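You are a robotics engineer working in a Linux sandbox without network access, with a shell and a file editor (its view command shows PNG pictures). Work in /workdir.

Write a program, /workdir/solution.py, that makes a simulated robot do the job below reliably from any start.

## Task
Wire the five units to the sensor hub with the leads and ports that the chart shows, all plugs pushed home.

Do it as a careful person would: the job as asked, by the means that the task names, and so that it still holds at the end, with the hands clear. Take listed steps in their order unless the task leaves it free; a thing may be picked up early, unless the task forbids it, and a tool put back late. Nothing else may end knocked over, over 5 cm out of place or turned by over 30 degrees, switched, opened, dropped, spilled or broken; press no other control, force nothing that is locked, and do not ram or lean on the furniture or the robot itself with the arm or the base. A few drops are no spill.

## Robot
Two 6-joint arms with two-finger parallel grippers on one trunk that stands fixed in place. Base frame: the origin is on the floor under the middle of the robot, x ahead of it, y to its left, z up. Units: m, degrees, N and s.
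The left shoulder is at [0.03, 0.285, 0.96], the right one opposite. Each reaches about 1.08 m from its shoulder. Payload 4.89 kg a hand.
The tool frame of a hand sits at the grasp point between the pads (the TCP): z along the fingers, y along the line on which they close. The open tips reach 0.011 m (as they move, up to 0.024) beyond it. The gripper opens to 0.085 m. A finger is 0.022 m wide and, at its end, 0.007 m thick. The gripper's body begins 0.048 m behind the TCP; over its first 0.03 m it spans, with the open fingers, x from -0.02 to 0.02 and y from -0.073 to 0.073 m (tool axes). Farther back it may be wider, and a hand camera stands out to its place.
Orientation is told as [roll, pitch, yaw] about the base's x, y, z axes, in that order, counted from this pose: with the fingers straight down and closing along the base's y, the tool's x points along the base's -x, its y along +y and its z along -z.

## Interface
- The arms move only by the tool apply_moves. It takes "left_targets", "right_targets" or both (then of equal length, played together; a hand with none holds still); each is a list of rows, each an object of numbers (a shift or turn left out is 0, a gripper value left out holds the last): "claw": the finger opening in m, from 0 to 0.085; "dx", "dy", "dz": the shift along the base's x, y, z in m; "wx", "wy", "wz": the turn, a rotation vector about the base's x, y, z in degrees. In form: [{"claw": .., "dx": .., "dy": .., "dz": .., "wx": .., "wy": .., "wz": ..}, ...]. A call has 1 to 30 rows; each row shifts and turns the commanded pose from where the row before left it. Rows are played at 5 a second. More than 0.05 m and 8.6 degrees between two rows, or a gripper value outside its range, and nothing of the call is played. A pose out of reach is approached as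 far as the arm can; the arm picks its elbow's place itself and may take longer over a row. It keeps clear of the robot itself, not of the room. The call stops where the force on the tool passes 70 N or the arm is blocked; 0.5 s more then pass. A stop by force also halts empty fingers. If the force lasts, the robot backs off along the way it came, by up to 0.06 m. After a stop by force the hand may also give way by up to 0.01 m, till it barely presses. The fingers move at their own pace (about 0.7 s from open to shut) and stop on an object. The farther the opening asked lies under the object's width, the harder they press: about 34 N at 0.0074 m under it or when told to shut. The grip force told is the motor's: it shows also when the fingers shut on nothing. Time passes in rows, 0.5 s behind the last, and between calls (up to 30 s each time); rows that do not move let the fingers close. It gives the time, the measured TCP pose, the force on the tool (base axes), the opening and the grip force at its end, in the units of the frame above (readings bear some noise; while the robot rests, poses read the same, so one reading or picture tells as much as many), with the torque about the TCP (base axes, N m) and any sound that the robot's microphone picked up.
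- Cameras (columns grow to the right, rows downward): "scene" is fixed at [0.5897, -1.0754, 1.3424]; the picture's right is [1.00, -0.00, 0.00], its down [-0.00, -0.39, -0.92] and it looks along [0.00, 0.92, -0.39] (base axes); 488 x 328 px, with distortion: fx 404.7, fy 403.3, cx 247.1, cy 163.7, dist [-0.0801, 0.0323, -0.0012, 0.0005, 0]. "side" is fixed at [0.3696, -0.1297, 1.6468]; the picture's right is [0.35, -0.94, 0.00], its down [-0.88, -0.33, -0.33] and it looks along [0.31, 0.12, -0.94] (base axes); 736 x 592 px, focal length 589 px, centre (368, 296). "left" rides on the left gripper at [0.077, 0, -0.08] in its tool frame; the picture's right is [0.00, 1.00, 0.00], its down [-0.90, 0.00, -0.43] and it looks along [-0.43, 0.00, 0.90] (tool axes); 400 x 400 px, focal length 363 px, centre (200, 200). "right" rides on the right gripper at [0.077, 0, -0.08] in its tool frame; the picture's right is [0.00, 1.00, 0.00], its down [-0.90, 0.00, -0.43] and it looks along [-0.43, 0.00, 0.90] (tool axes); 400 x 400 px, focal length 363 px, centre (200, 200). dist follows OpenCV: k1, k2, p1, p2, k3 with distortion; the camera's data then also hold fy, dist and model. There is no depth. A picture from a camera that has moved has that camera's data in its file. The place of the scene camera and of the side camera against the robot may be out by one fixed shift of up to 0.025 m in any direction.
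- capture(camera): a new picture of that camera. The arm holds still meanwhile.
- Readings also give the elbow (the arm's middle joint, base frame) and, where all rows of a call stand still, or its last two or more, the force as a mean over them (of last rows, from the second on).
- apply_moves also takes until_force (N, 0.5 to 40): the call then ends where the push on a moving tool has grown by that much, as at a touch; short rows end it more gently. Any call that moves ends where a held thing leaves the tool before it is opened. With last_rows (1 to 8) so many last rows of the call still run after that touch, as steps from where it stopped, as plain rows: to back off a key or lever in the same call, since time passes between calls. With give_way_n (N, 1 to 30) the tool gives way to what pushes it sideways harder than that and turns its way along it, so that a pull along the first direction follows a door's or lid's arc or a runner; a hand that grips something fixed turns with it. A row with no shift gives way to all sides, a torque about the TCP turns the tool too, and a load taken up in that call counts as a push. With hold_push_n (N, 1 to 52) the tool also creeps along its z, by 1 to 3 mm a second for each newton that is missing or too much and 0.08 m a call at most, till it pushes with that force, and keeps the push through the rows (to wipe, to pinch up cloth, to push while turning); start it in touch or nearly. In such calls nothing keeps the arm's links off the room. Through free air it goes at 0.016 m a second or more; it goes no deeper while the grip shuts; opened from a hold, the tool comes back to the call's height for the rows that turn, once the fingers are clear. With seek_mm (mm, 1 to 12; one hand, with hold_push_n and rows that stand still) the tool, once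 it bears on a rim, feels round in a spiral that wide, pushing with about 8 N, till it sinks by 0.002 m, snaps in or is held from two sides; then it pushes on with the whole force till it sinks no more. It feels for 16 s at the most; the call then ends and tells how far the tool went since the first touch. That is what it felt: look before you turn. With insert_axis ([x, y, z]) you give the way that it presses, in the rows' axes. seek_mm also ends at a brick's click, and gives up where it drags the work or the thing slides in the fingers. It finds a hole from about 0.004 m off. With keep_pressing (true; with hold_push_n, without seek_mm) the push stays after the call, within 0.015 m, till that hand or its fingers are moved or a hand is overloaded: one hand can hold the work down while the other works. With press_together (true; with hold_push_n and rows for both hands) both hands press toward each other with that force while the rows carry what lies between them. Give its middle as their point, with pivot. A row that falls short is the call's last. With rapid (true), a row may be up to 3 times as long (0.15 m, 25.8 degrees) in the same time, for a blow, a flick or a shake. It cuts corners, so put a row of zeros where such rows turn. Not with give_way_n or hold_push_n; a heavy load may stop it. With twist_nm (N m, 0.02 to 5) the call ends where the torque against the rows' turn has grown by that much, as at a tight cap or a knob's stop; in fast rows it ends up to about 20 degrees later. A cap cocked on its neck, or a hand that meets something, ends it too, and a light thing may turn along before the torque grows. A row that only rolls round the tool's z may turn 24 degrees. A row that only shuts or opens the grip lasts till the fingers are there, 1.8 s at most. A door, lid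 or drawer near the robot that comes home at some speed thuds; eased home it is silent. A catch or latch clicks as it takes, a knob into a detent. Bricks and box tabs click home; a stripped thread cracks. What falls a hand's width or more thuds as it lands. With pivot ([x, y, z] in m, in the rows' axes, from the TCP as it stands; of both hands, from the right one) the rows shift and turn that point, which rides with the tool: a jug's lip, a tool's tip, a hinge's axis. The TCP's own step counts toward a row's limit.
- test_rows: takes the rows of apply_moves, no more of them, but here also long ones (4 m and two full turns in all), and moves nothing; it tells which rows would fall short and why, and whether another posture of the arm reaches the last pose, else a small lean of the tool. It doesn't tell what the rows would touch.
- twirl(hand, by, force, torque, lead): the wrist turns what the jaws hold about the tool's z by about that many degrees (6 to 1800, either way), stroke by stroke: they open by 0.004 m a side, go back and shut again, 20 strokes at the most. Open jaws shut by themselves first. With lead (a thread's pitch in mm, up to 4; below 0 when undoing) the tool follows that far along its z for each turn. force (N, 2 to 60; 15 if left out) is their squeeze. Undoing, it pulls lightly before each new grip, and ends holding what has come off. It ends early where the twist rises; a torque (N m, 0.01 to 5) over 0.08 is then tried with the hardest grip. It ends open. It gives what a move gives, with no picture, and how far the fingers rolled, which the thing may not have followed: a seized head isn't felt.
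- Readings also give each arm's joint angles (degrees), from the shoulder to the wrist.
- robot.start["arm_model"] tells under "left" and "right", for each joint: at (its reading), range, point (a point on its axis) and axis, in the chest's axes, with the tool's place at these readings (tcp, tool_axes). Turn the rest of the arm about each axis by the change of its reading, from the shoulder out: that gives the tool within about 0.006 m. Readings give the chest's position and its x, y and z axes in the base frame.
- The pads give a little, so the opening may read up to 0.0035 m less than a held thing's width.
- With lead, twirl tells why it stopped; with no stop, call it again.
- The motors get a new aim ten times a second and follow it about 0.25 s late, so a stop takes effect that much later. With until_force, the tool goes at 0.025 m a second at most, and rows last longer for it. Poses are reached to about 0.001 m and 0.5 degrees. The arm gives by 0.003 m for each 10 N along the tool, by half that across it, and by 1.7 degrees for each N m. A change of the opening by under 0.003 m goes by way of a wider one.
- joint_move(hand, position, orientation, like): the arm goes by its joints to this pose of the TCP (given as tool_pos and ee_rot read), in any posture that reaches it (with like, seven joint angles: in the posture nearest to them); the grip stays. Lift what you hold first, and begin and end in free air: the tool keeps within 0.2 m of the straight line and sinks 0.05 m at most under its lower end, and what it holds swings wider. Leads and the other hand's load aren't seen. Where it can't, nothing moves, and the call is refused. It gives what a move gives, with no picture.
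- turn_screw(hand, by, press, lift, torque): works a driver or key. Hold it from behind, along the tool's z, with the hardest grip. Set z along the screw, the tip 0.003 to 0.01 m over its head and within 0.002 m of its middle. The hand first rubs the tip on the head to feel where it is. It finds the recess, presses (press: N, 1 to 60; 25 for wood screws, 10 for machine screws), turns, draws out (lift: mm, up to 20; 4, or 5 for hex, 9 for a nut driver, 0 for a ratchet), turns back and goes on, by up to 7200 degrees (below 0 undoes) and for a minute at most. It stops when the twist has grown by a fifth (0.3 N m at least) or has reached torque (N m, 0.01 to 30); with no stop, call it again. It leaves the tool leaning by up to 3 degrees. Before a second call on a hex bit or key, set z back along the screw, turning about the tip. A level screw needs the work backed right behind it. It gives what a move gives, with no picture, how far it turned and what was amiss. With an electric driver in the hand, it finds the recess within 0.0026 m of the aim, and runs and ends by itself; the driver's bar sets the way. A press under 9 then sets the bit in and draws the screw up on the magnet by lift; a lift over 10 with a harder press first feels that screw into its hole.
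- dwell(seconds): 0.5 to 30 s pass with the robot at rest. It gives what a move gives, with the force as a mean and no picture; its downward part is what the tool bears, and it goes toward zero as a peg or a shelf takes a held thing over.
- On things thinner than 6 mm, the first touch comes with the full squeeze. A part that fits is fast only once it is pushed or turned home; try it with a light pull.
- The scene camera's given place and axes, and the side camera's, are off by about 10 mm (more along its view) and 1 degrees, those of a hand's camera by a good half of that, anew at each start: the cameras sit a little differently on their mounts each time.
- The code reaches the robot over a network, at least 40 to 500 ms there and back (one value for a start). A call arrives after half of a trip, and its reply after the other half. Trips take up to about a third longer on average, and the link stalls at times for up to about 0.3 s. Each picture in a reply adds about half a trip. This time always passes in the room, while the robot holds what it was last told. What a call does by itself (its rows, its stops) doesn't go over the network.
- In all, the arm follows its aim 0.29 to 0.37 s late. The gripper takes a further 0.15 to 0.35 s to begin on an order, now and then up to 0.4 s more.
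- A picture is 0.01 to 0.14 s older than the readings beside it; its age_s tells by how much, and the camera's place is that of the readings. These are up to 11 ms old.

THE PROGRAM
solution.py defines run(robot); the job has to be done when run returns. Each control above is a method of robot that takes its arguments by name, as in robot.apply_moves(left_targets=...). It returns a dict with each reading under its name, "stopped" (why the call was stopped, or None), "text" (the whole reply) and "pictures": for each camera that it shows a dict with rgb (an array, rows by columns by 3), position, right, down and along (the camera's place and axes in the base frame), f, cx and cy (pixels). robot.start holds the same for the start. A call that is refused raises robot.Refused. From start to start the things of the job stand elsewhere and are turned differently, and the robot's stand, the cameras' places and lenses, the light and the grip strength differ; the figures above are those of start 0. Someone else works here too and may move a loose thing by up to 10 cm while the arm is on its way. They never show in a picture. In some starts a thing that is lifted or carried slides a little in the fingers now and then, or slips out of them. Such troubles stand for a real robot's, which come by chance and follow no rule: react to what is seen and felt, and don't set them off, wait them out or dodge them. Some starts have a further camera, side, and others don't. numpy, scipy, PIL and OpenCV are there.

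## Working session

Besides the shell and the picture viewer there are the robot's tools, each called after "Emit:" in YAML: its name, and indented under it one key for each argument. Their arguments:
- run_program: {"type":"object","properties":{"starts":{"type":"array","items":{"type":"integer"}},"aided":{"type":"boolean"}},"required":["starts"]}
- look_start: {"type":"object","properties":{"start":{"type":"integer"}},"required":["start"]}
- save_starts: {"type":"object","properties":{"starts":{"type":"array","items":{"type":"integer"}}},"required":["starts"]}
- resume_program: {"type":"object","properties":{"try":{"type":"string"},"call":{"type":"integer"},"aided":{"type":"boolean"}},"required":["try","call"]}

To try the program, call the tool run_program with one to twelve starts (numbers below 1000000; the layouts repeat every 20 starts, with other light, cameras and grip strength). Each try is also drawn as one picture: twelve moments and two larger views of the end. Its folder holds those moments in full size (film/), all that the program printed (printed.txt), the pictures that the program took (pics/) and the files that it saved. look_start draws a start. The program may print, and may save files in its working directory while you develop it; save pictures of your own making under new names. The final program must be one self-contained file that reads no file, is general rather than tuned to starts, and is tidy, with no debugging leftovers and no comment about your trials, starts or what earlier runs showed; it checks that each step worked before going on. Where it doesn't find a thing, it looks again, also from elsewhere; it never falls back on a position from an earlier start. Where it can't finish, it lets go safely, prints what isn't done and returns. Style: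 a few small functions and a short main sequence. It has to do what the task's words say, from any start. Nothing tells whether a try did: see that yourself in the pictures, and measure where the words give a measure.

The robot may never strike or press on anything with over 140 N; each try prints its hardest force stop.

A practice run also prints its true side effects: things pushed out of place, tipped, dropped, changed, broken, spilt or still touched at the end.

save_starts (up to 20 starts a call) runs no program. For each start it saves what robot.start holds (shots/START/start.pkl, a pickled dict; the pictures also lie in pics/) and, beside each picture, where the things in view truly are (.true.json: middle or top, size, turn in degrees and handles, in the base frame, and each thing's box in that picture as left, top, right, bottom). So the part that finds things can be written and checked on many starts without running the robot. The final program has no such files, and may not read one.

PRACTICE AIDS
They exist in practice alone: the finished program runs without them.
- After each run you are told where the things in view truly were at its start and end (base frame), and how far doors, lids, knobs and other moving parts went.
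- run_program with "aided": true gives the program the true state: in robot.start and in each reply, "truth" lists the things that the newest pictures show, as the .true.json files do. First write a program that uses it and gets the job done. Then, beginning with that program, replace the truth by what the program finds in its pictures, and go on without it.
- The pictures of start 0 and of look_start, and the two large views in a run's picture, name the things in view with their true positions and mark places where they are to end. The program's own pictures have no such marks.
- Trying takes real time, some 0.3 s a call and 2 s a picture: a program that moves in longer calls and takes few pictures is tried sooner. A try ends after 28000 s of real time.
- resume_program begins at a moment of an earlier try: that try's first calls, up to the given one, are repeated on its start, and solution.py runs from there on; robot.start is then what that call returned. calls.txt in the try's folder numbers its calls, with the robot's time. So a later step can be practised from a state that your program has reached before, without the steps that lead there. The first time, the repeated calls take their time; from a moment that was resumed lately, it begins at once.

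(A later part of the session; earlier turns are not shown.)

View /workdir/v/a.png

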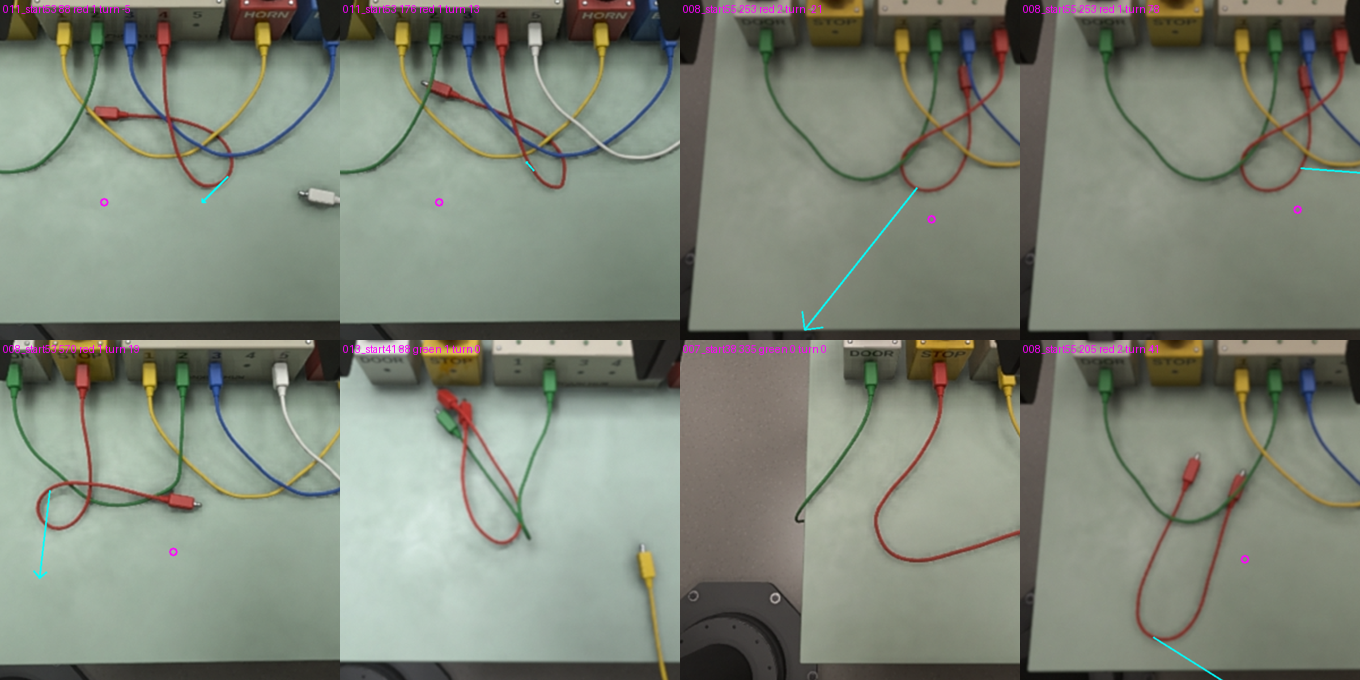

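```bash
cd /workdir && wc -l src/*.py && cat src/a_core.py src/b_hand.py
```

```text
  108 src/a_core.py
  276 src/b_hand.py
  281 src/c_see.py
  354 src/d_act.py
   72 src/z_dev.py
 1091 total
"""Wires five units to a sensor hub as the chart behind them shows, with the right arm and its camera.

Once the ports are measured, all places are in the bench frame: the origin lies on the mat under the
hub, x points into the ports, y to the left and z up. A tool attitude is (yaw, tilt, roll) and a plug
pose is (x, y, z, yaw, pitch), with the pin pointing along the yaw. Units are m, degrees and N.
"""
import copy
import itertools

import cv2
import numpy as np
from scipy import ndimage
from scipy.optimize import least_squares, linear_sum_assignment
from scipy.sparse.csgraph import dijkstra
from scipy.spatial import cKDTree
from scipy.spatial.transform import Rotation

AHEAD, LEFT, UP = np.eye(3)
FINGERS_DOWN = np.diag([-1.0, 1.0, -1.0])
SHOULDER = np.array([0.03, -0.285, 0.96])
CAMERA = np.array([0.077, 0.0, -0.08])          # in the tool frame
CAMERA_AXIS = np.array([-0.4306, 0.0, 0.9025])
FINGERTIP = 0.0235                              # beyond the TCP, with the fingers nearly shut
WIDE, NARROW, SLIT = 0.085, 0.023, 0.02         # finger openings for looking, for a plug and for a cable
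TILT = 15.0                                     # keeps the gripper's body off the units at a port

COLOURS = ("red", "yellow", "green", "blue", "white")
PLUG_WIDTH, PLUG_HALF_LENGTH, PIN_LENGTH = 0.014, 0.013, 0.011
PLUG_REACH = 0.035                              # from a port to where the cable leaves its plug
PORT_HEIGHT, CARRY_HEIGHT = 0.04, 0.08
MAT_HALVES = (0.13, -0.2)                       # two looks from these places along the row cover the mat
LOOPS_X, OPEN_X = -0.155, -0.2                  # plugged leads hang out to the first, and leave the second free


class Failed(Exception):
    """The job cannot go on."""


# ---------------------------------------------------------------- geometry

def spin(yaw):
    return Rotation.from_euler("z", yaw, degrees=True).as_matrix()


def rotation(yaw, tilt=0.0, roll=0.0):
    """The axes of something that heads along yaw, with its nose raised by tilt."""
    return Rotation.from_euler("yxz", np.stack(np.broadcast_arrays(-tilt, roll, yaw), -1), degrees=True).as_matrix()


def tool_axes(attitude):
    return rotation(*attitude) @ FINGERS_DOWN


def heading(vector):
    return np.degrees(np.arctan2(vector[..., 1], vector[..., 0]))


def wrap(angle, about=0.0):
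    return (angle - about + 180) % 360 - 180 + about


def length(vector):
    return np.linalg.norm(vector, axis=-1)


def grid(*ranges):
    return np.stack(np.meshgrid(*ranges, indexing="ij"), -1)


class View:
    """A picture, with the camera's position and axes (right, down, along)."""

    def __init__(self, picture):
        self.rgb = picture["rgb"]
        self.position = np.array(picture["position"], float)
        self.axes = np.array([picture["right"], picture["down"], picture["along"]], float).T
        self.focal = np.array([picture["f"], picture.get("fy", picture["f"])])
        self.centre = np.array([picture["cx"], picture["cy"]])
        self.distortion = picture.get("dist")
        red, green, blue = cv2.split(np.log(cv2.GaussianBlur(self.rgb.astype(np.float32), (0, 0), 0.6) + 8))
        self.tint = cv2.merge([red - green, blue - green, green])
        self.labels = None

    def remounted(self, error):
        """This view with the camera shifted and turned, in its own axes, by its mounting error."""
        view = copy.copy(self)
        view.position = self.position + self.axes @ error[:3]
        view.axes = self.axes @ Rotation.from_rotvec(error[3:]).as_matrix()
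        return view

    def project(self, points):
        local = (points - self.position) @ self.axes
        flat = local[..., :2] / np.maximum(local[..., 2:], 1e-3)
        if self.distortion is not None:
            square = np.minimum((flat ** 2).sum(-1, keepdims=True), 2.0)
            flat = flat * (1 + square * (self.distortion[0] + square * self.distortion[1]))
        return flat * self.focal + self.centre

    def rays(self, pixels):
        rays = np.c_[(np.reshape(pixels, (-1, 2)) - self.centre) / self.focal, np.ones(np.size(pixels) // 2)]
        return rays @ self.axes.T / length(rays)[:, None]

    def sample(self, image, points, mode=cv2.INTER_LINEAR, outside=0.0):
        """The image's values where a two-dimensional array of points is seen."""
        return cv2.remap(image, self.project(points).astype(np.float32), None, mode, borderValue=(outside,) * 3)

    def mask(self, colour):
        return (self.labels == COLOURS.index(colour) + 1).astype(np.float32)


# ---------------------------------------------------------------- the arm

class Hand:
    """The right arm and its camera, in a frame that can be moved onto the bench."""

    def __init__(self, robot):
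        self.robot, self.reply = robot, robot.start
        self.origin, self.yaw = np.zeros(3), 0.0
        self.mount_error = np.zeros(6)
        self.sounds = ""

    def shift_frame(self, origin, yaw):
        self.origin, self.yaw = self.origin + spin(self.yaw) @ origin, self.yaw + yaw

    @property
    def position(self):
        return (self.reply["right_tool_pos"] - self.origin) @ spin(self.yaw)

    @property
    def attitude(self):
        """The measured attitude, with the yaw counted through whole turns as the wrist does."""
        tilt, roll, yaw = Rotation.from_euler("xyz", self.reply["right_ee_rot"], degrees=True).as_euler("yxz", degrees=True)
        joints = self.reply["right_joint angles"]
        return np.array([wrap(yaw, joints[0] - joints[6]) - self.yaw, -tilt, roll])

    @property
    def opening(self):
        return self.reply["right_opening"]

    @property
    def force(self):
        return self.reply["right_contact_force"] @ spin(self.yaw)

    def middle_yaw(self, place):
        """The tool's yaw at the middle of the wrist's range, when the hand is at this place."""
        return heading(self.origin + spin(self.yaw) @ place[:3] - SHOULDER) - self.yaw

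    def can_turn_to(self, place, yaw):
        return abs(yaw - self.middle_yaw(place)) < 158

    def play(self, rows, **options):
        self.reply = self.robot.apply_moves(right_targets=rows, **options)
        self.sounds += str(self.reply.get("heard", ""))

    def move(self, *places, attitude=None, claw=None, step=0.04, **options):
        """Moves through the places while turning to the attitude. Tells whether the hand got there unstopped."""
        corners = np.array([self.position, *places])
        start = self.attitude
        turn = np.zeros(3) if attitude is None else attitude - start
        run = np.r_[0, np.cumsum(length(np.diff(corners, axis=0)) + 1e-9)]
        count = int(np.ceil(max(run[-1] / step, np.abs(turn).sum() / 7)))
        shares = np.r_[np.arange(count), count - 0.4, count - 0.1, count, count] / count
        points = np.stack([np.interp(shares * run[-1], run, c) for c in corners.T], -1) @ spin(self.yaw).T
        turns = Rotation.from_matrix(spin(self.yaw) @ rotation(*(start + shares[:, None] * turn).T))
        steps = np.c_[np.diff(points, axis=0), (turns[1:] * turns[:-1].inv()).as_rotvec(degrees=True)]
        rows = [dict(zip(("dx", "dy", "dz", "wx", "wy", "wz"), row)) for row in steps.tolist()]
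        if claw is not None:
            rows[0]["claw"] = claw
        for first in range(0, len(rows), 30):
            self.play(rows[first:first + 30], **options)
            if self.reply["stopped"]:
                return False
        return length(self.position - corners[-1]) < 0.005

    def grip(self, opening):
        self.play([{"claw": opening}, {}])

    def picture(self):
        view = View(self.robot.capture(camera="right")["pictures"]["right"]).remounted(self.mount_error)
        view.position, view.axes = (view.position - self.origin) @ spin(self.yaw), spin(self.yaw).T @ view.axes
        return view

    def look_from(self, eye, attitude, claw=WIDE):
        self.move(eye - tool_axes(attitude) @ CAMERA, attitude=attitude, claw=claw)
        return self.picture()

    def look_at(self, target, distance, attitude):
        return self.look_from(target - distance * tool_axes(attitude) @ CAMERA_AXIS, attitude)


def park_left_arm(robot):
    """Takes the left hand out to its own side, where it is not in the right arm's way."""
    shift = np.array([0.3, 0.62, 1.15]) - robot.start["left_tool_pos"]
    count = int(length(shift) / 0.04) + 1
    robot.apply_moves(left_targets=[dict(zip(("dx", "dy", "dz"), (shift / count).tolist()))] * count)


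# ---------------------------------------------------------------- finding the row and measuring its ports

UNIT_PATCH = np.array([0.038, 0, 0.025])        # the middle of what is seen of a unit, from the foot of its front


def unit_masks(view):
    """The yellow, red and blue pixels, each under the place of the unit of that colour along the row."""
    hue, saturation, value = cv2.split(cv2.cvtColor(view.rgb.astype(np.float32) / 255, cv2.COLOR_RGB2HSV))
    saturation = saturation * (value > 0.1)
    return {0.147: (hue > 34) & (hue < 60) & (saturation > 0.62),
            -0.147: ((hue < 16) | (hue > 340)) & (saturation > 0.5),
            -0.222: (hue > 204) & (hue < 240) & (saturation > 0.42)}


def match_row(views, heights):
    """Where the three coloured units line up best in these views: (score, middle of the hub, facing yaw)."""
    cell, best = 0.01, (-1.0, None, None)
    masks = [unit_masks(view) for view in views]
    for height in heights:
        plane = grid(np.arange(0, 1.4, cell), np.arange(-0.9, 0.9, cell), [height])[:, :, 0]
        maps = {place: cv2.blur(sum(v.sample(m[place].astype(np.float32), plane) for v, m in zip(views, masks)) ** 2, (5, 5))
                for place in masks[0]}
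        for yaw in range(-88, 89, 2):
            x, y, _ = spin(yaw) @ LEFT / cell
            score = np.prod([cv2.warpAffine(seen, np.array([[1, 0, -place * y], [0, 1, -place * x]]), seen.shape[::-1])
                             for place, seen in maps.items()], axis=0) ** (1 / 3) / len(views) ** 2
            if score.max() > best[0]:
                best = (score.max(), plane.reshape(-1, 3)[score.argmax()], yaw)
    return best


def adjust_row(views, hub, yaw):
    """The middle of the hub and the facing yaw, adjusted so that the coloured units fall on their patches."""
    patches = []
    for view in views:
        for place, mask in unit_masks(view).items():
            pixels, centre = np.argwhere(mask)[:, ::-1], view.project(hub + place * spin(yaw) @ LEFT)
            for _ in range(5):
                near = length(pixels - centre) < 0.055 * view.focal[0] / length(hub - view.position)
                centre = np.average(pixels, 0, near + 1e-9)
            patches.append((view, place, centre))
    row = least_squares(lambda row: np.concatenate([view.project(row[:3] + place * spin(row[3]) @ LEFT) - centre
                                                    for view, place, centre in patches]), np.r_[hub, yaw], loss="soft_l1").x
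    return row[:3], row[3]


def find_row(hand):
    """Puts the hand's frame roughly onto the bench."""
    heights = np.arange(0.66, 0.93, 0.02)
    views = [View(picture) for picture in hand.robot.start["pictures"].values()]
    for sweep in (0, 35, -35, 70, None):
        _, hub, yaw = match_row(views, heights)
        middle = np.array([*(hub - 0.035 * spin(yaw) @ LEFT)[:2], max(hub[2], 0.76)])
        close = [hand.look_at(middle, 0.62, (yaw + turn, tilt, 0)) for turn, tilt in ((10, 0), (-10, 25))]
        score, hub, yaw = match_row(close, heights)
        if score > 0.2:
            hub, yaw = adjust_row(close, hub, yaw)
            hand.shift_frame(hub - spin(yaw) @ UNIT_PATCH, yaw)
            return
        if sweep is not None:
            views += close + [hand.look_from(np.array([0.35, -0.1, 1.35]), (sweep, 10, 0))]
    raise Failed("the hub and its units were not found")


def find_holes(view):
    """The pixels of the dark round holes that lie about in the plane of the units' fronts."""
    cell = 0.0004
    front = grid([0], np.arange(-0.42, 0.36, cell), np.arange(-0.02, 0.1, cell))[0]
    light = view.sample(view.rgb.astype(np.float32).sum(-1), front, cv2.INTER_CUBIC, np.nan)
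    seen = ndimage.binary_erosion(np.isfinite(light), iterations=15)
    light = np.log(np.nan_to_num(light).clip(0) + 15)
    smooth = ndimage.gaussian_filter(light, 2)
    rim, core = ([np.roll(smooth, offset, (0, 1)) for offset in np.rint(ring(0, radius / cell)[:, 1:]).astype(int)]
                 for radius in (0.0046, 0.0012))
    darkness = (np.min(rim, 0) - np.max(core, 0)) * seen
    offsets = grid(np.arange(-12, 13), np.arange(-12, 13))
    radius, holes = length(offsets), []
    for spot in np.argwhere((darkness > 0.08) & (darkness == ndimage.maximum_filter(darkness, 15))).astype(float):
        for _ in range(3):
            patch = cv2.getRectSubPix(light, (25, 25), (spot[1], spot[0]))
            dark, bright = np.median(patch[radius < 4]), np.median(patch[(radius > 9.5) & (radius < 12)])
            weight = np.clip(((bright - patch) / max(bright - dark, 0.01) - 0.3) / 0.4, 0, 1) * (radius < 9.5) + 1e-9
            spot += np.average(offsets.reshape(-1, 2), 0, weight.ravel())
        holes.append(view.project(front[0, 0] + np.r_[0, spot * cell]))
    return np.reshape(holes, (-1, 2))


def link_holes(views):
    """Holes seen in three views or more: their rough places, and their sightings as (hole, view, pixel)."""
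    holes = [find_holes(view) for view in views]
    owner = np.concatenate([np.full(len(h), k) for k, h in enumerate(holes)])
    pixels, eyes = np.concatenate(holes), np.array([view.position for view in views])[owner]
    rays = np.concatenate([view.rays(h) for view, h in zip(views, holes)])
    i, j = np.nonzero((owner[:, None] < owner) & (rays @ rays.T < 0.97))
    square = np.cross(rays[j], np.cross(rays[i], rays[j]))
    places = eyes[i] + rays[i] * (((eyes[j] - eyes[i]) * square).sum(1) / (rays[i] * square).sum(1))[:, None]
    places = places[length(places[:, ::2] - [0, PORT_HEIGHT]) < 0.07]
    votes = np.clip(1 - (length(np.cross(places[:, None] - eyes, rays)) / 0.008) ** 2, 0, 1)
    found, sightings = [], []
    while len(places):
        best = np.argmax(sum(votes[:, owner == k].max(1) for k in set(owner)))
        members = [np.argmax(votes[best] * (owner == k)) for k in set(owner[votes[best] > 0])]
        if len(members) < 3:
            break
        sightings += [(len(found), owner[m], pixels[m]) for m in members]
        found.append(places[best])
        votes[:, members] = 0
    return np.array(found), sightings


def measure_ports(views):
    """The ports from left to right and the camera's mounting error, adjusted together; None unless ten line up."""
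    places, sightings = link_holes(views)
    if len(places) < 10:
        return None

    def misfit(unknowns):
        mounted, holes = [view.remounted(unknowns[:6]) for view in views], unknowns[6:].reshape(-1, 3)
        return np.concatenate([mounted[k].project(holes[i]) - pixel for i, k, pixel in sightings] + [unknowns[:6] / 0.03])

    best = least_squares(misfit, np.r_[np.zeros(6), places.ravel()], loss="soft_l1", f_scale=0.4, x_scale=0.001).x
    holes = best[6:].reshape(-1, 3)
    lines = [length(np.cross(holes - a, (b - a) / length(b - a))) < 0.0015
             for a, b in itertools.combinations(holes, 2) if abs(b - a)[2] < 0.002]
    ports = holes[max(lines, key=np.sum, default=[])]
    return (ports[np.argsort(-ports[:, 1])], best[:6]) if len(ports) == 10 else None


SURVEY = [(0.18, -25, 35, 0), (0.18, 0, 20, 0), (0.16, 25, 35, 0), (0.04, 25, 25, -25), (0.03, 0, 42, 0),
          (0.02, -28, 25, 25), (-0.1, -25, 35, 0), (-0.11, 0, 12, 0), (-0.13, 28, 32, 0), (-0.24, 25, 30, 0),
          (-0.25, 0, 38, 0), (-0.24, -25, 28, 0)]     # place along the row, then the tool's attitude


def survey_row(hand):
    """Measures the ports and sets the hand's frame and camera right. Gives the ports and the tint around each."""
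    for offset in (0, 0.025, -0.025):
        views = [hand.look_at(np.array([0, y + offset, PORT_HEIGHT]), 0.25 + abs(offset), attitude)
                 for y, *attitude in SURVEY]
        measured = measure_ports(views)
        if measured:
            break
    else:
        raise Failed("the ten ports were not found")
    ports, hand.mount_error = measured
    beside = ports[:, None] + grid([0], [-0.014, -0.011, 0.011, 0.014], [-0.008, -0.004, 0]).reshape(-1, 3)
    tints = [view.remounted(hand.mount_error).sample(view.tint, beside, outside=np.nan) for view in views]
    hub = np.argmin(ports[:-4, 1] - ports[4:, 1])
    origin, yaw = ports[hub:hub + 5].mean(0) - PORT_HEIGHT * UP, heading(ports[0] - ports[-1]) - 90
    hand.shift_frame(origin, yaw)
    return (ports - origin) @ spin(yaw), np.nanmedian(np.concatenate(tints, 1), 1), hub


# ---------------------------------------------------------------- reading the chart

LINE_TINTS = np.array([[1.0, 0.0], [0.15, -1.0], [-0.85, -0.5], [-0.65, 0.75]])    # of the first four COLOURS


def chart_rows(view):
    """For hub ports 1 to 5, the colour of the line and the tint of the unit's swatch; None if it can't be made out."""
    slope, across = np.meshgrid(np.arange(0.32, 0.01, -0.001), np.arange(0.25, -0.25, -0.001), indexing="ij")
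    tint = view.sample(view.tint, np.stack([0.085 + 0.45 * slope, across, 0.89 * slope], -1))
    tint -= np.median(tint[60:240, 120:380], (0, 1))
    number_box = np.ones((38, 58), np.float32)
    number_box[3:35, 8:50], number_box[7:31, 22:36] = 0, 0.6
    _, likeness, _, (left, top) = cv2.minMaxLoc(
        cv2.matchTemplate(tint[:, :220, 2], np.tile(number_box, (5, 1)), cv2.TM_CCOEFF_NORMED))
    if likeness < 0.5:
        return None
    rows = np.split(tint[top:top + 5 * 38, left + 58:], 5)
    strength = np.array([(np.median(row[:, :100, :2], 1) @ LINE_TINTS.T).max(0) for row in rows])
    leads = linear_sum_assignment(np.c_[strength, np.full(5, 0.3)], maximize=True)[1]
    if any((lead < 4) != (max(s) > 0.3) for lead, s in zip(leads, strength)):
        return None
    swatch = np.argmax(ndimage.uniform_filter1d(sum(np.median(length(row[:, :260, :2]), 0) for row in rows), 15))
    return [COLOURS[k] for k in leads], np.array([np.median(row[12:-12, swatch - 5:swatch + 6], (0, 1)) for row in rows])


def read_chart(hand, tints, hub):
    """For each lead's colour, the numbers of its two ports in the row, the left one first."""
    for distance, yaw, tilt in ((0.55, 0, 22), (0.6, 10, 12), (0.5, -10, 30), (0.62, -5, 20)):
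        rows = chart_rows(hand.look_at(np.array([0.1, 0, 0.1]), distance, (yaw, tilt, 0)))
        if rows:
            leads, swatches = rows
            units = np.r_[:hub, hub + 5:len(tints)]
            unlike = length((swatches - swatches.mean(0))[:, None] - (tints[units] - tints[units].mean(0)))
            return {lead: sorted((hub + k, units[unit])) for lead, k, unit in zip(leads, *linear_sum_assignment(unlike ** 2))}
    raise Failed("the chart could not be read")
```

```bash
cd /workdir && cat src/c_see.py
```

```text
# ---------------------------------------------------------------- seeing leads and plugs

LEAD_HUES = ((-2, 0.3), (-72, 0.28), (-141, 0.17), (113, 0.22))     # against the mat, with the faintest tint of each


def label_leads(view, mat_tint):
    """For each pixel: 0 for the background, else the place of its colour in COLOURS, counted from 1."""
    tint = view.tint - np.float32(mat_tint)
    on_mat = (length(tint[..., :2]) < 0.05) & (tint[..., 2] > -0.7)
    if on_mat.mean() > 0.15:
        tint = tint - np.median(tint[on_mat], axis=0)
    red, blue, light = cv2.split(tint)
    labels = np.zeros(light.shape, np.uint8)
    for number, (hue, faintest) in enumerate(LEAD_HUES, 1):
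        strength = np.hypot(red, blue) * (np.abs(wrap(heading(tint) - hue)) < 34) * (light > -2)
        labels[pieces(strength > np.maximum(0.42 * ndimage.maximum_filter(strength, 7), faintest)) > 0] = number
    pale = (red > 0.045) & (red < 0.2) & (blue > -0.03) & (blue < 0.13) & (light > -0.7)
    darkest = view.rgb.min(-1)
    around = cv2.medianBlur(darkest, 2 * int(0.025 * view.focal[0] / view.position[2]) + 1)
    overexposed = (view.rgb.max(-1) > 240) & (blue > 0.045) & (darkest > 1.07 * around)
    labels[pieces((pale | overexposed) & ~ndimage.binary_dilation(labels > 0, iterations=2)) > 0] = 5
    return labels


def pieces(mask, least=12):
    """Numbers the connected pieces of a mask, leaving specks out."""
    numbers, _ = ndimage.label(mask, np.ones((3, 3)))
    return numbers * (np.bincount(numbers.ravel())[numbers] >= least)


def mended_mask(view, colour):
    """A lead's pixels, with the gaps filled where another lead crosses it."""
    own = view.mask(colour)
    size = 2 * int(0.006 * view.focal[0] / view.position[2]) + 1
    closed = cv2.morphologyEx(own, cv2.MORPH_CLOSE, cv2.getStructuringElement(cv2.MORPH_ELLIPSE, (size, size)))
    return closed * ndimage.binary_dilation((view.labels > 0) & (own == 0)) * (own == 0) + own


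def ring(x, radius):
    angles = np.arange(12) * np.pi / 6
    return np.c_[np.full(12, x), radius * np.cos(angles), radius * np.sin(angles)]


def plug_parts():
    """The corner points of a plug's convex parts: its rounded body, its boot and a stub of cable."""
    bevel = np.array([d for d in itertools.product((0, 1), repeat=3) if any(d)])
    corner = np.array([0.011, 0.005, 0.005]) + 0.002 * bevel / length(bevel)[:, None]
    body = np.concatenate([corner * signs for signs in itertools.product((-1, 1), repeat=3)])
    return body, np.r_[ring(-0.013, 0.0045), ring(-0.0235, 0.003)], np.r_[ring(-0.02, 0.002), ring(-0.032, 0.002)]


PLUG_PARTS = plug_parts()


def outline(view, pose):
    """Points of a plug (in its own frame) that lie on its outline in this view, with the outline's normals."""
    axes = rotation(*pose[3:])
    pixels = [view.project(pose[:3] + part @ axes.T).astype(np.float32) for part in PLUG_PARTS]
    hulls = [cv2.convexHull(p, returnPoints=False)[:, 0] for p in pixels]
    points, normals = [], []
    for k, (part, pixel, hull) in enumerate(zip(PLUG_PARTS, pixels, hulls)):
        ends = np.r_[hull, hull[0]]
        edges = np.diff(pixel[ends], axis=0)
        run = np.r_[0, np.cumsum(length(edges))]
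        for at in np.arange(0, run[-1], 0.0012 * view.focal[0] / length(pose[:3] - view.position)):
            i = np.searchsorted(run, at, "right") - 1
            share = (at - run[i]) / (run[i + 1] - run[i])
            point = part[ends[i]] + share * (part[ends[i + 1]] - part[ends[i]])
            spot = tuple(map(float, pixel[ends[i]] + share * edges[i]))
            hidden = any(cv2.pointPolygonTest(pixels[j][hulls[j]], spot, False) > 0 for j in range(3) if j != k)
            if not hidden and point[0] > -0.031:
                points.append(point)
                normals.append(edges[i, ::-1] * [1, -1] / length(edges[i]))
    return np.array(points), np.array(normals)


def fit_plug(view, image, pose, spans, steps, trust=0.0, gripped=False):
    """The pose near the given one whose outline has the most contrast in the image, and that contrast (0 to 1).

    The search spans and steps are along the plug's own x, y and z, and in yaw and pitch. Trust favours small
    changes. The flanks of a gripped plug are left out, since the fingers have edges of their own there.
    """
    points, normals = outline(view, pose)
    used = ~(gripped & (np.abs(points[:, 1]) > 0.0066))
    points, normals, change = points[used], normals[used], np.zeros(5)
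    for spans, steps in ((spans, steps), (np.sign(spans) * steps, np.divide(steps, 3))):
        changes = change + grid(*[np.linspace(-s, s, 2 * round(s / d) + 1) for s, d in zip(spans, steps)]).reshape(-1, 5)
        poses = pose + np.c_[changes[:, :3] @ rotation(*pose[3:]).T, changes[:, 3:]]
        pixels = view.project(poses[:, None, :3] + points @ rotation(poses[:, 3], poses[:, 4]).transpose(0, 2, 1))
        inner, outer = (cv2.remap(image, (pixels + side * normals).astype(np.float32), None, cv2.INTER_LINEAR,
                                  borderMode=cv2.BORDER_REPLICATE) for side in (-1.3, 1.3))
        step = length(np.atleast_3d(inner - outer))
        contrast = (step / (step + 0.25)).mean(1)
        best = np.argmax(contrast - trust * np.log1p(((changes / [0.003, 0.0015, 0.003, 7, 7]) ** 2).sum(1)))
        change = changes[best]
    return poses[best], contrast[best]


def lying_plug(view, colour, place, yaws):
    """The best fit of a plug that lies on the mat near a place with about one of these yaws, and its quality."""
    image = 0.25 * cv2.GaussianBlur(mended_mask(view, colour), (0, 0), 0.7)
    fits = [fit_plug(view, image, np.array([*place[:2], PLUG_WIDTH / 2, yaw, 0]),
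                     (0.006, 0.003, 0, 14, 0), (0.0015, 0.0015, 1, 7, 1)) for yaw in yaws]
    pose, contrast = max(fits, key=lambda fit: fit[1])
    return pose, contrast / 0.5


def gripped_plug(view, pose):
    """The true pose of a plug between the fingers that is thought to have this pose, and the fit's contrast."""
    return fit_plug(view, view.tint * np.float32([3, 3, 1]), pose, (0.008, 0.0009, 0.01, 0, 27),
                    (0.0016, 0.0009, 0.0008, 1, 3), trust=0.025, gripped=True)


def labels_around(view, spot, along, across):
    """The labels on a patch of level ground that is laid out about a spot (x, y, z, yaw), and how far aside each is."""
    patch = grid(np.arange(*along, 0.001), np.arange(-across, across + 1e-6, 0.001), [0])[:, :, 0]
    return view.sample(view.labels, spot[:3] + patch @ spin(spot[3]).T, cv2.INTER_NEAREST), np.abs(patch[..., 1])


def clutter(view, colour, spot, along, width, opening):
    """The area (mm2) of leads that lie where the fingers come down beside a thing of this width, or across it."""
    labels, aside = labels_around(view, spot, along, opening / 2 + 0.009)
    foreign = (labels != COLOURS.index(colour) + 1) & (labels != 5)     # highlights on the thing itself look white
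    return ((labels > 0) & (foreign | (aside > width / 2 + 0.003))).sum()


def run_up(view, colour, pose):
    """How far ahead of a plug the fingers should come down, to slide back onto it; None if it is hemmed in."""
    beyond, _ = labels_around(view, pose, (0.018, 0.04), 0.008)
    if (beyond == COLOURS.index(colour) + 1).any(1).mean() > 0.8:       # its own cable runs along over it
        return None
    if clutter(view, colour, pose, (-0.018, 0.009), PLUG_WIDTH, NARROW) <= 20:
        return 0.0
    aheads = np.arange(0.005, 0.056, 0.005)
    costs = [clutter(view, colour, pose, (a - 0.026, a + 0.009), PLUG_WIDTH, NARROW) + 400 * a for a in aheads]
    ahead = aheads[np.argmin(costs)]
    return ahead if min(costs) < 115 and pose[0] + ahead * np.cos(np.radians(pose[3])) < -0.06 else None


def along_cable(points, start):
    """How far along a cable each of its points lies from the start at the least, going straight on at crossings."""
    steps, direct = points[:, None, :3] - points[:, :3], length(points[:, :2] - start[:2])
    askew = (np.abs(wrap(2 * (heading(steps) - points[:, 3]))) > 50) & (length(steps) > 0.003)
    costs = (length(steps) + (askew | askew.T) + 1e-6) * (length(steps) < 0.05)     # a whole 1 for each sidestep
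    along = dijkstra(costs, indices=np.argmin(direct)) + direct.min()
    return np.maximum(np.nan_to_num(along, posinf=0) % 1, direct)


def still_there(view, colour, spot):
    labels, _ = labels_around(view, spot, (-0.008, 0.008), 0.003)
    return (labels == COLOURS.index(colour) + 1).any(1).mean() > 0.5


class Bench:
    """What is known of the workplace: the ports, the chart's wiring, the mat, and which ports are filled."""

    def __init__(self, hand):
        self.hand, self.filled, self.last_seen = hand, set(), dict.fromkeys(COLOURS, np.zeros(3))
        self.pinched = {colour: [] for colour in COLOURS}
        find_row(hand)
        self.ports, tints, hub = survey_row(hand)
        self.wiring = read_chart(hand, tints, hub)
        self.measure_mat([hand.look_from(*self.vantage(y)) for y in MAT_HALVES])

    def measure_mat(self, views):
        """Finds the mat's tint and its corners."""
        xs, ys = np.arange(-0.4, 0, 0.004), np.arange(-0.5, 0.45, 0.004)
        ground = grid(xs, ys, [0])[:, :, 0]
        tints = np.array([view.sample(view.tint, ground, outside=np.nan) for view in views])
        middle = (xs[:, None] > -0.25) & (np.abs(ys) < 0.2)
        self.mat_tint = np.nanmedian(tints[:, middle], (0, 1))
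        mat = (length((tints - self.mat_tint)[..., :2]) < 0.055).any(0)
        xs, ys = xs[mat[:, np.abs(ys) < 0.2].mean(1) > 0.5], ys[mat[xs > -0.25].mean(0) > 0.5]
        self.corners = np.array([[xs.min(), ys.min()], [0, ys.max()]])

    def margin(self, places):
        """How far places lie inside the mat's edges and the row."""
        return np.minimum(places[..., :2] - self.corners[0], self.corners[1] - places[..., :2]).min(-1)

    def home(self, port):
        """The pose of a plug that is pushed home in a port."""
        return np.r_[self.ports[port] - PLUG_HALF_LENGTH * AHEAD, 0, 0]

    def missing(self, colour):
        return [port for port in self.wiring[colour] if port not in self.filled]

    def anchors(self, colour):
        return [self.ports[port] for port in self.wiring[colour] if port in self.filled]

    def unfinished(self):
        return [colour for colour in self.wiring if self.missing(colour)]

    def vantage(self, y):
        return np.array([-0.23, y, 0.45]), (0, -10, 0)

    def picture(self, *pose):
        """A labelled picture, from the given camera place, attitude and finger opening, or from where the hand is."""
        view = self.hand.look_from(*pose) if pose else self.hand.picture()
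        view.labels = label_leads(view, self.mat_tint)
        return view

    def look_down(self, place, yaw):
        """A picture from straight above, in which what is over a place hides it, however high it hangs."""
        return self.picture(np.array([*place[:2], 0.34]), (yaw, -6, 0), NARROW)

    def spots(self, view, mask):
        """The places just above the mat that these pixels show."""
        rays = view.rays(np.argwhere(mask)[:, ::-1])
        places = view.position + rays * (0.003 - view.position[2]) / rays[:, 2:]
        return places[self.margin(places) > 0.006]

    def locate(self, views, colour):
        spots = np.concatenate([self.spots(view, view.mask(colour)) for view in views])
        if len(spots) > 100:
            self.last_seen[colour] = spots.mean(0)

    def others(self, view, colour):
        """A search tree of the places where the other leads lie."""
        return cKDTree(np.r_[self.spots(view, (view.labels > 0) & (view.mask(colour) == 0)), [[1, 0, 0]]])

    def cable(self, view, colour):
        """Points along the middle of a lead's cable, as rows of (x, y, z, yaw)."""
        spots, points = self.spots(view, view.mask(colour)), []
        for near in cKDTree(spots).query_ball_point(spots[::4], 0.009):
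            spread, axes = np.linalg.eigh(np.cov(spots[near].T, bias=True))
            if spread[2] > 0.004 ** 2 and spread[1] < 0.0024 ** 2:
                points.append([*spots[near].mean(0), heading(axes[:, 2])])
        return np.reshape(points, (-1, 4))

    def can_pinch(self, view, colour, points):
        """At which of these points the fingers can take the cable alone."""
        return np.array([self.margin(point) > 0.016 and clears_row(point[:3], (wrap(2 * point[3]) / 2, 0, 0))
                         and clutter(view, colour, point, (-0.013, 0.014), 0.009, SLIT) < 3 for point in points], bool)

    def within_tether(self, colour, cable, goals):
        """How near to their goals the points of a cable can be taken without pulling at its plugged end."""
        for anchor in self.anchors(colour):
            boot = np.array([anchor[0] - PLUG_REACH, anchor[1], goals[0, 2]])
            slack = 0.9 * along_cable(cable, boot)
            goals = boot + (goals - boot) * np.minimum(slack / length(goals - boot), 1)[:, None]
            goals[slack < 0.09] = np.nan
        return goals

    def overlap(self, view, colour):
        """Whether a lead touches another loose one, and the area of its least piece if that one lies across it."""
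        mat = np.zeros(view.labels.shape, np.uint8)
        corners = grid(*self.corners.T, [0]).reshape(-1, 3)
        cv2.fillConvexPoly(mat, cv2.convexHull(view.project(corners).astype(np.int32)), 1)
        own = pieces(view.mask(colour) * mat, 45)
        others = sum((pieces(view.mask(c) * mat, 45) for c in self.unfinished() if c != colour), 0 * own)
        areas = [(own == k).sum() for k in set(own[ndimage.binary_dilation(others, iterations=4)]) - {0}]
        return len(areas) > 0, min(areas) if len(areas) > 1 else np.inf

    def loose_plugs(self, view, colour):
        """The poses of this colour's plugs that lie on the mat, the best fit first."""
        ground = grid(*[np.arange(low, high, 0.002) for low, high in self.corners.T], [0.008])[:, :, 0]
        bulk = ndimage.gaussian_filter(view.sample(mended_mask(view, colour), ground), 2.5) * (self.margin(ground) > 0.004)
        fits = []
        while bulk.max() > 0.58 and len(fits) < 10:
            place = ground.reshape(-1, 3)[bulk.argmax()]
            fits.append(lying_plug(view, colour, place, range(0, 360, 30)))
            bulk[length(ground - place) < 0.014] = 0
        taken = [anchor - PLUG_HALF_LENGTH * AHEAD for anchor in self.anchors(colour)]
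        plugs = []
        for pose, quality in sorted(fits, key=lambda fit: -fit[1]):
            if quality > 0.55 and all(length(view.project(pose[:3]) - view.project(p[:3])) > 10 for p in taken + plugs):
                plugs.append(pose)
        return np.reshape(plugs, (-1, 5))[:len(self.missing(colour))]

    def search(self, colour):
        """Looks over the mat till this lead's loose plugs are in view. Gives the best view and those plugs."""
        found = []
        for y in (None, *MAT_HALVES, None):
            view = self.picture(*self.vantage(self.last_seen[colour][1] if y is None else y))
            found.append((view, self.loose_plugs(view, colour)))
            self.locate([view], colour)
            if len(found[-1][1]) >= len(self.missing(colour)):
                break
        return max(found, key=lambda pair: (len(pair[1]), len(self.spots(pair[0], pair[0].mask(colour)))))
```

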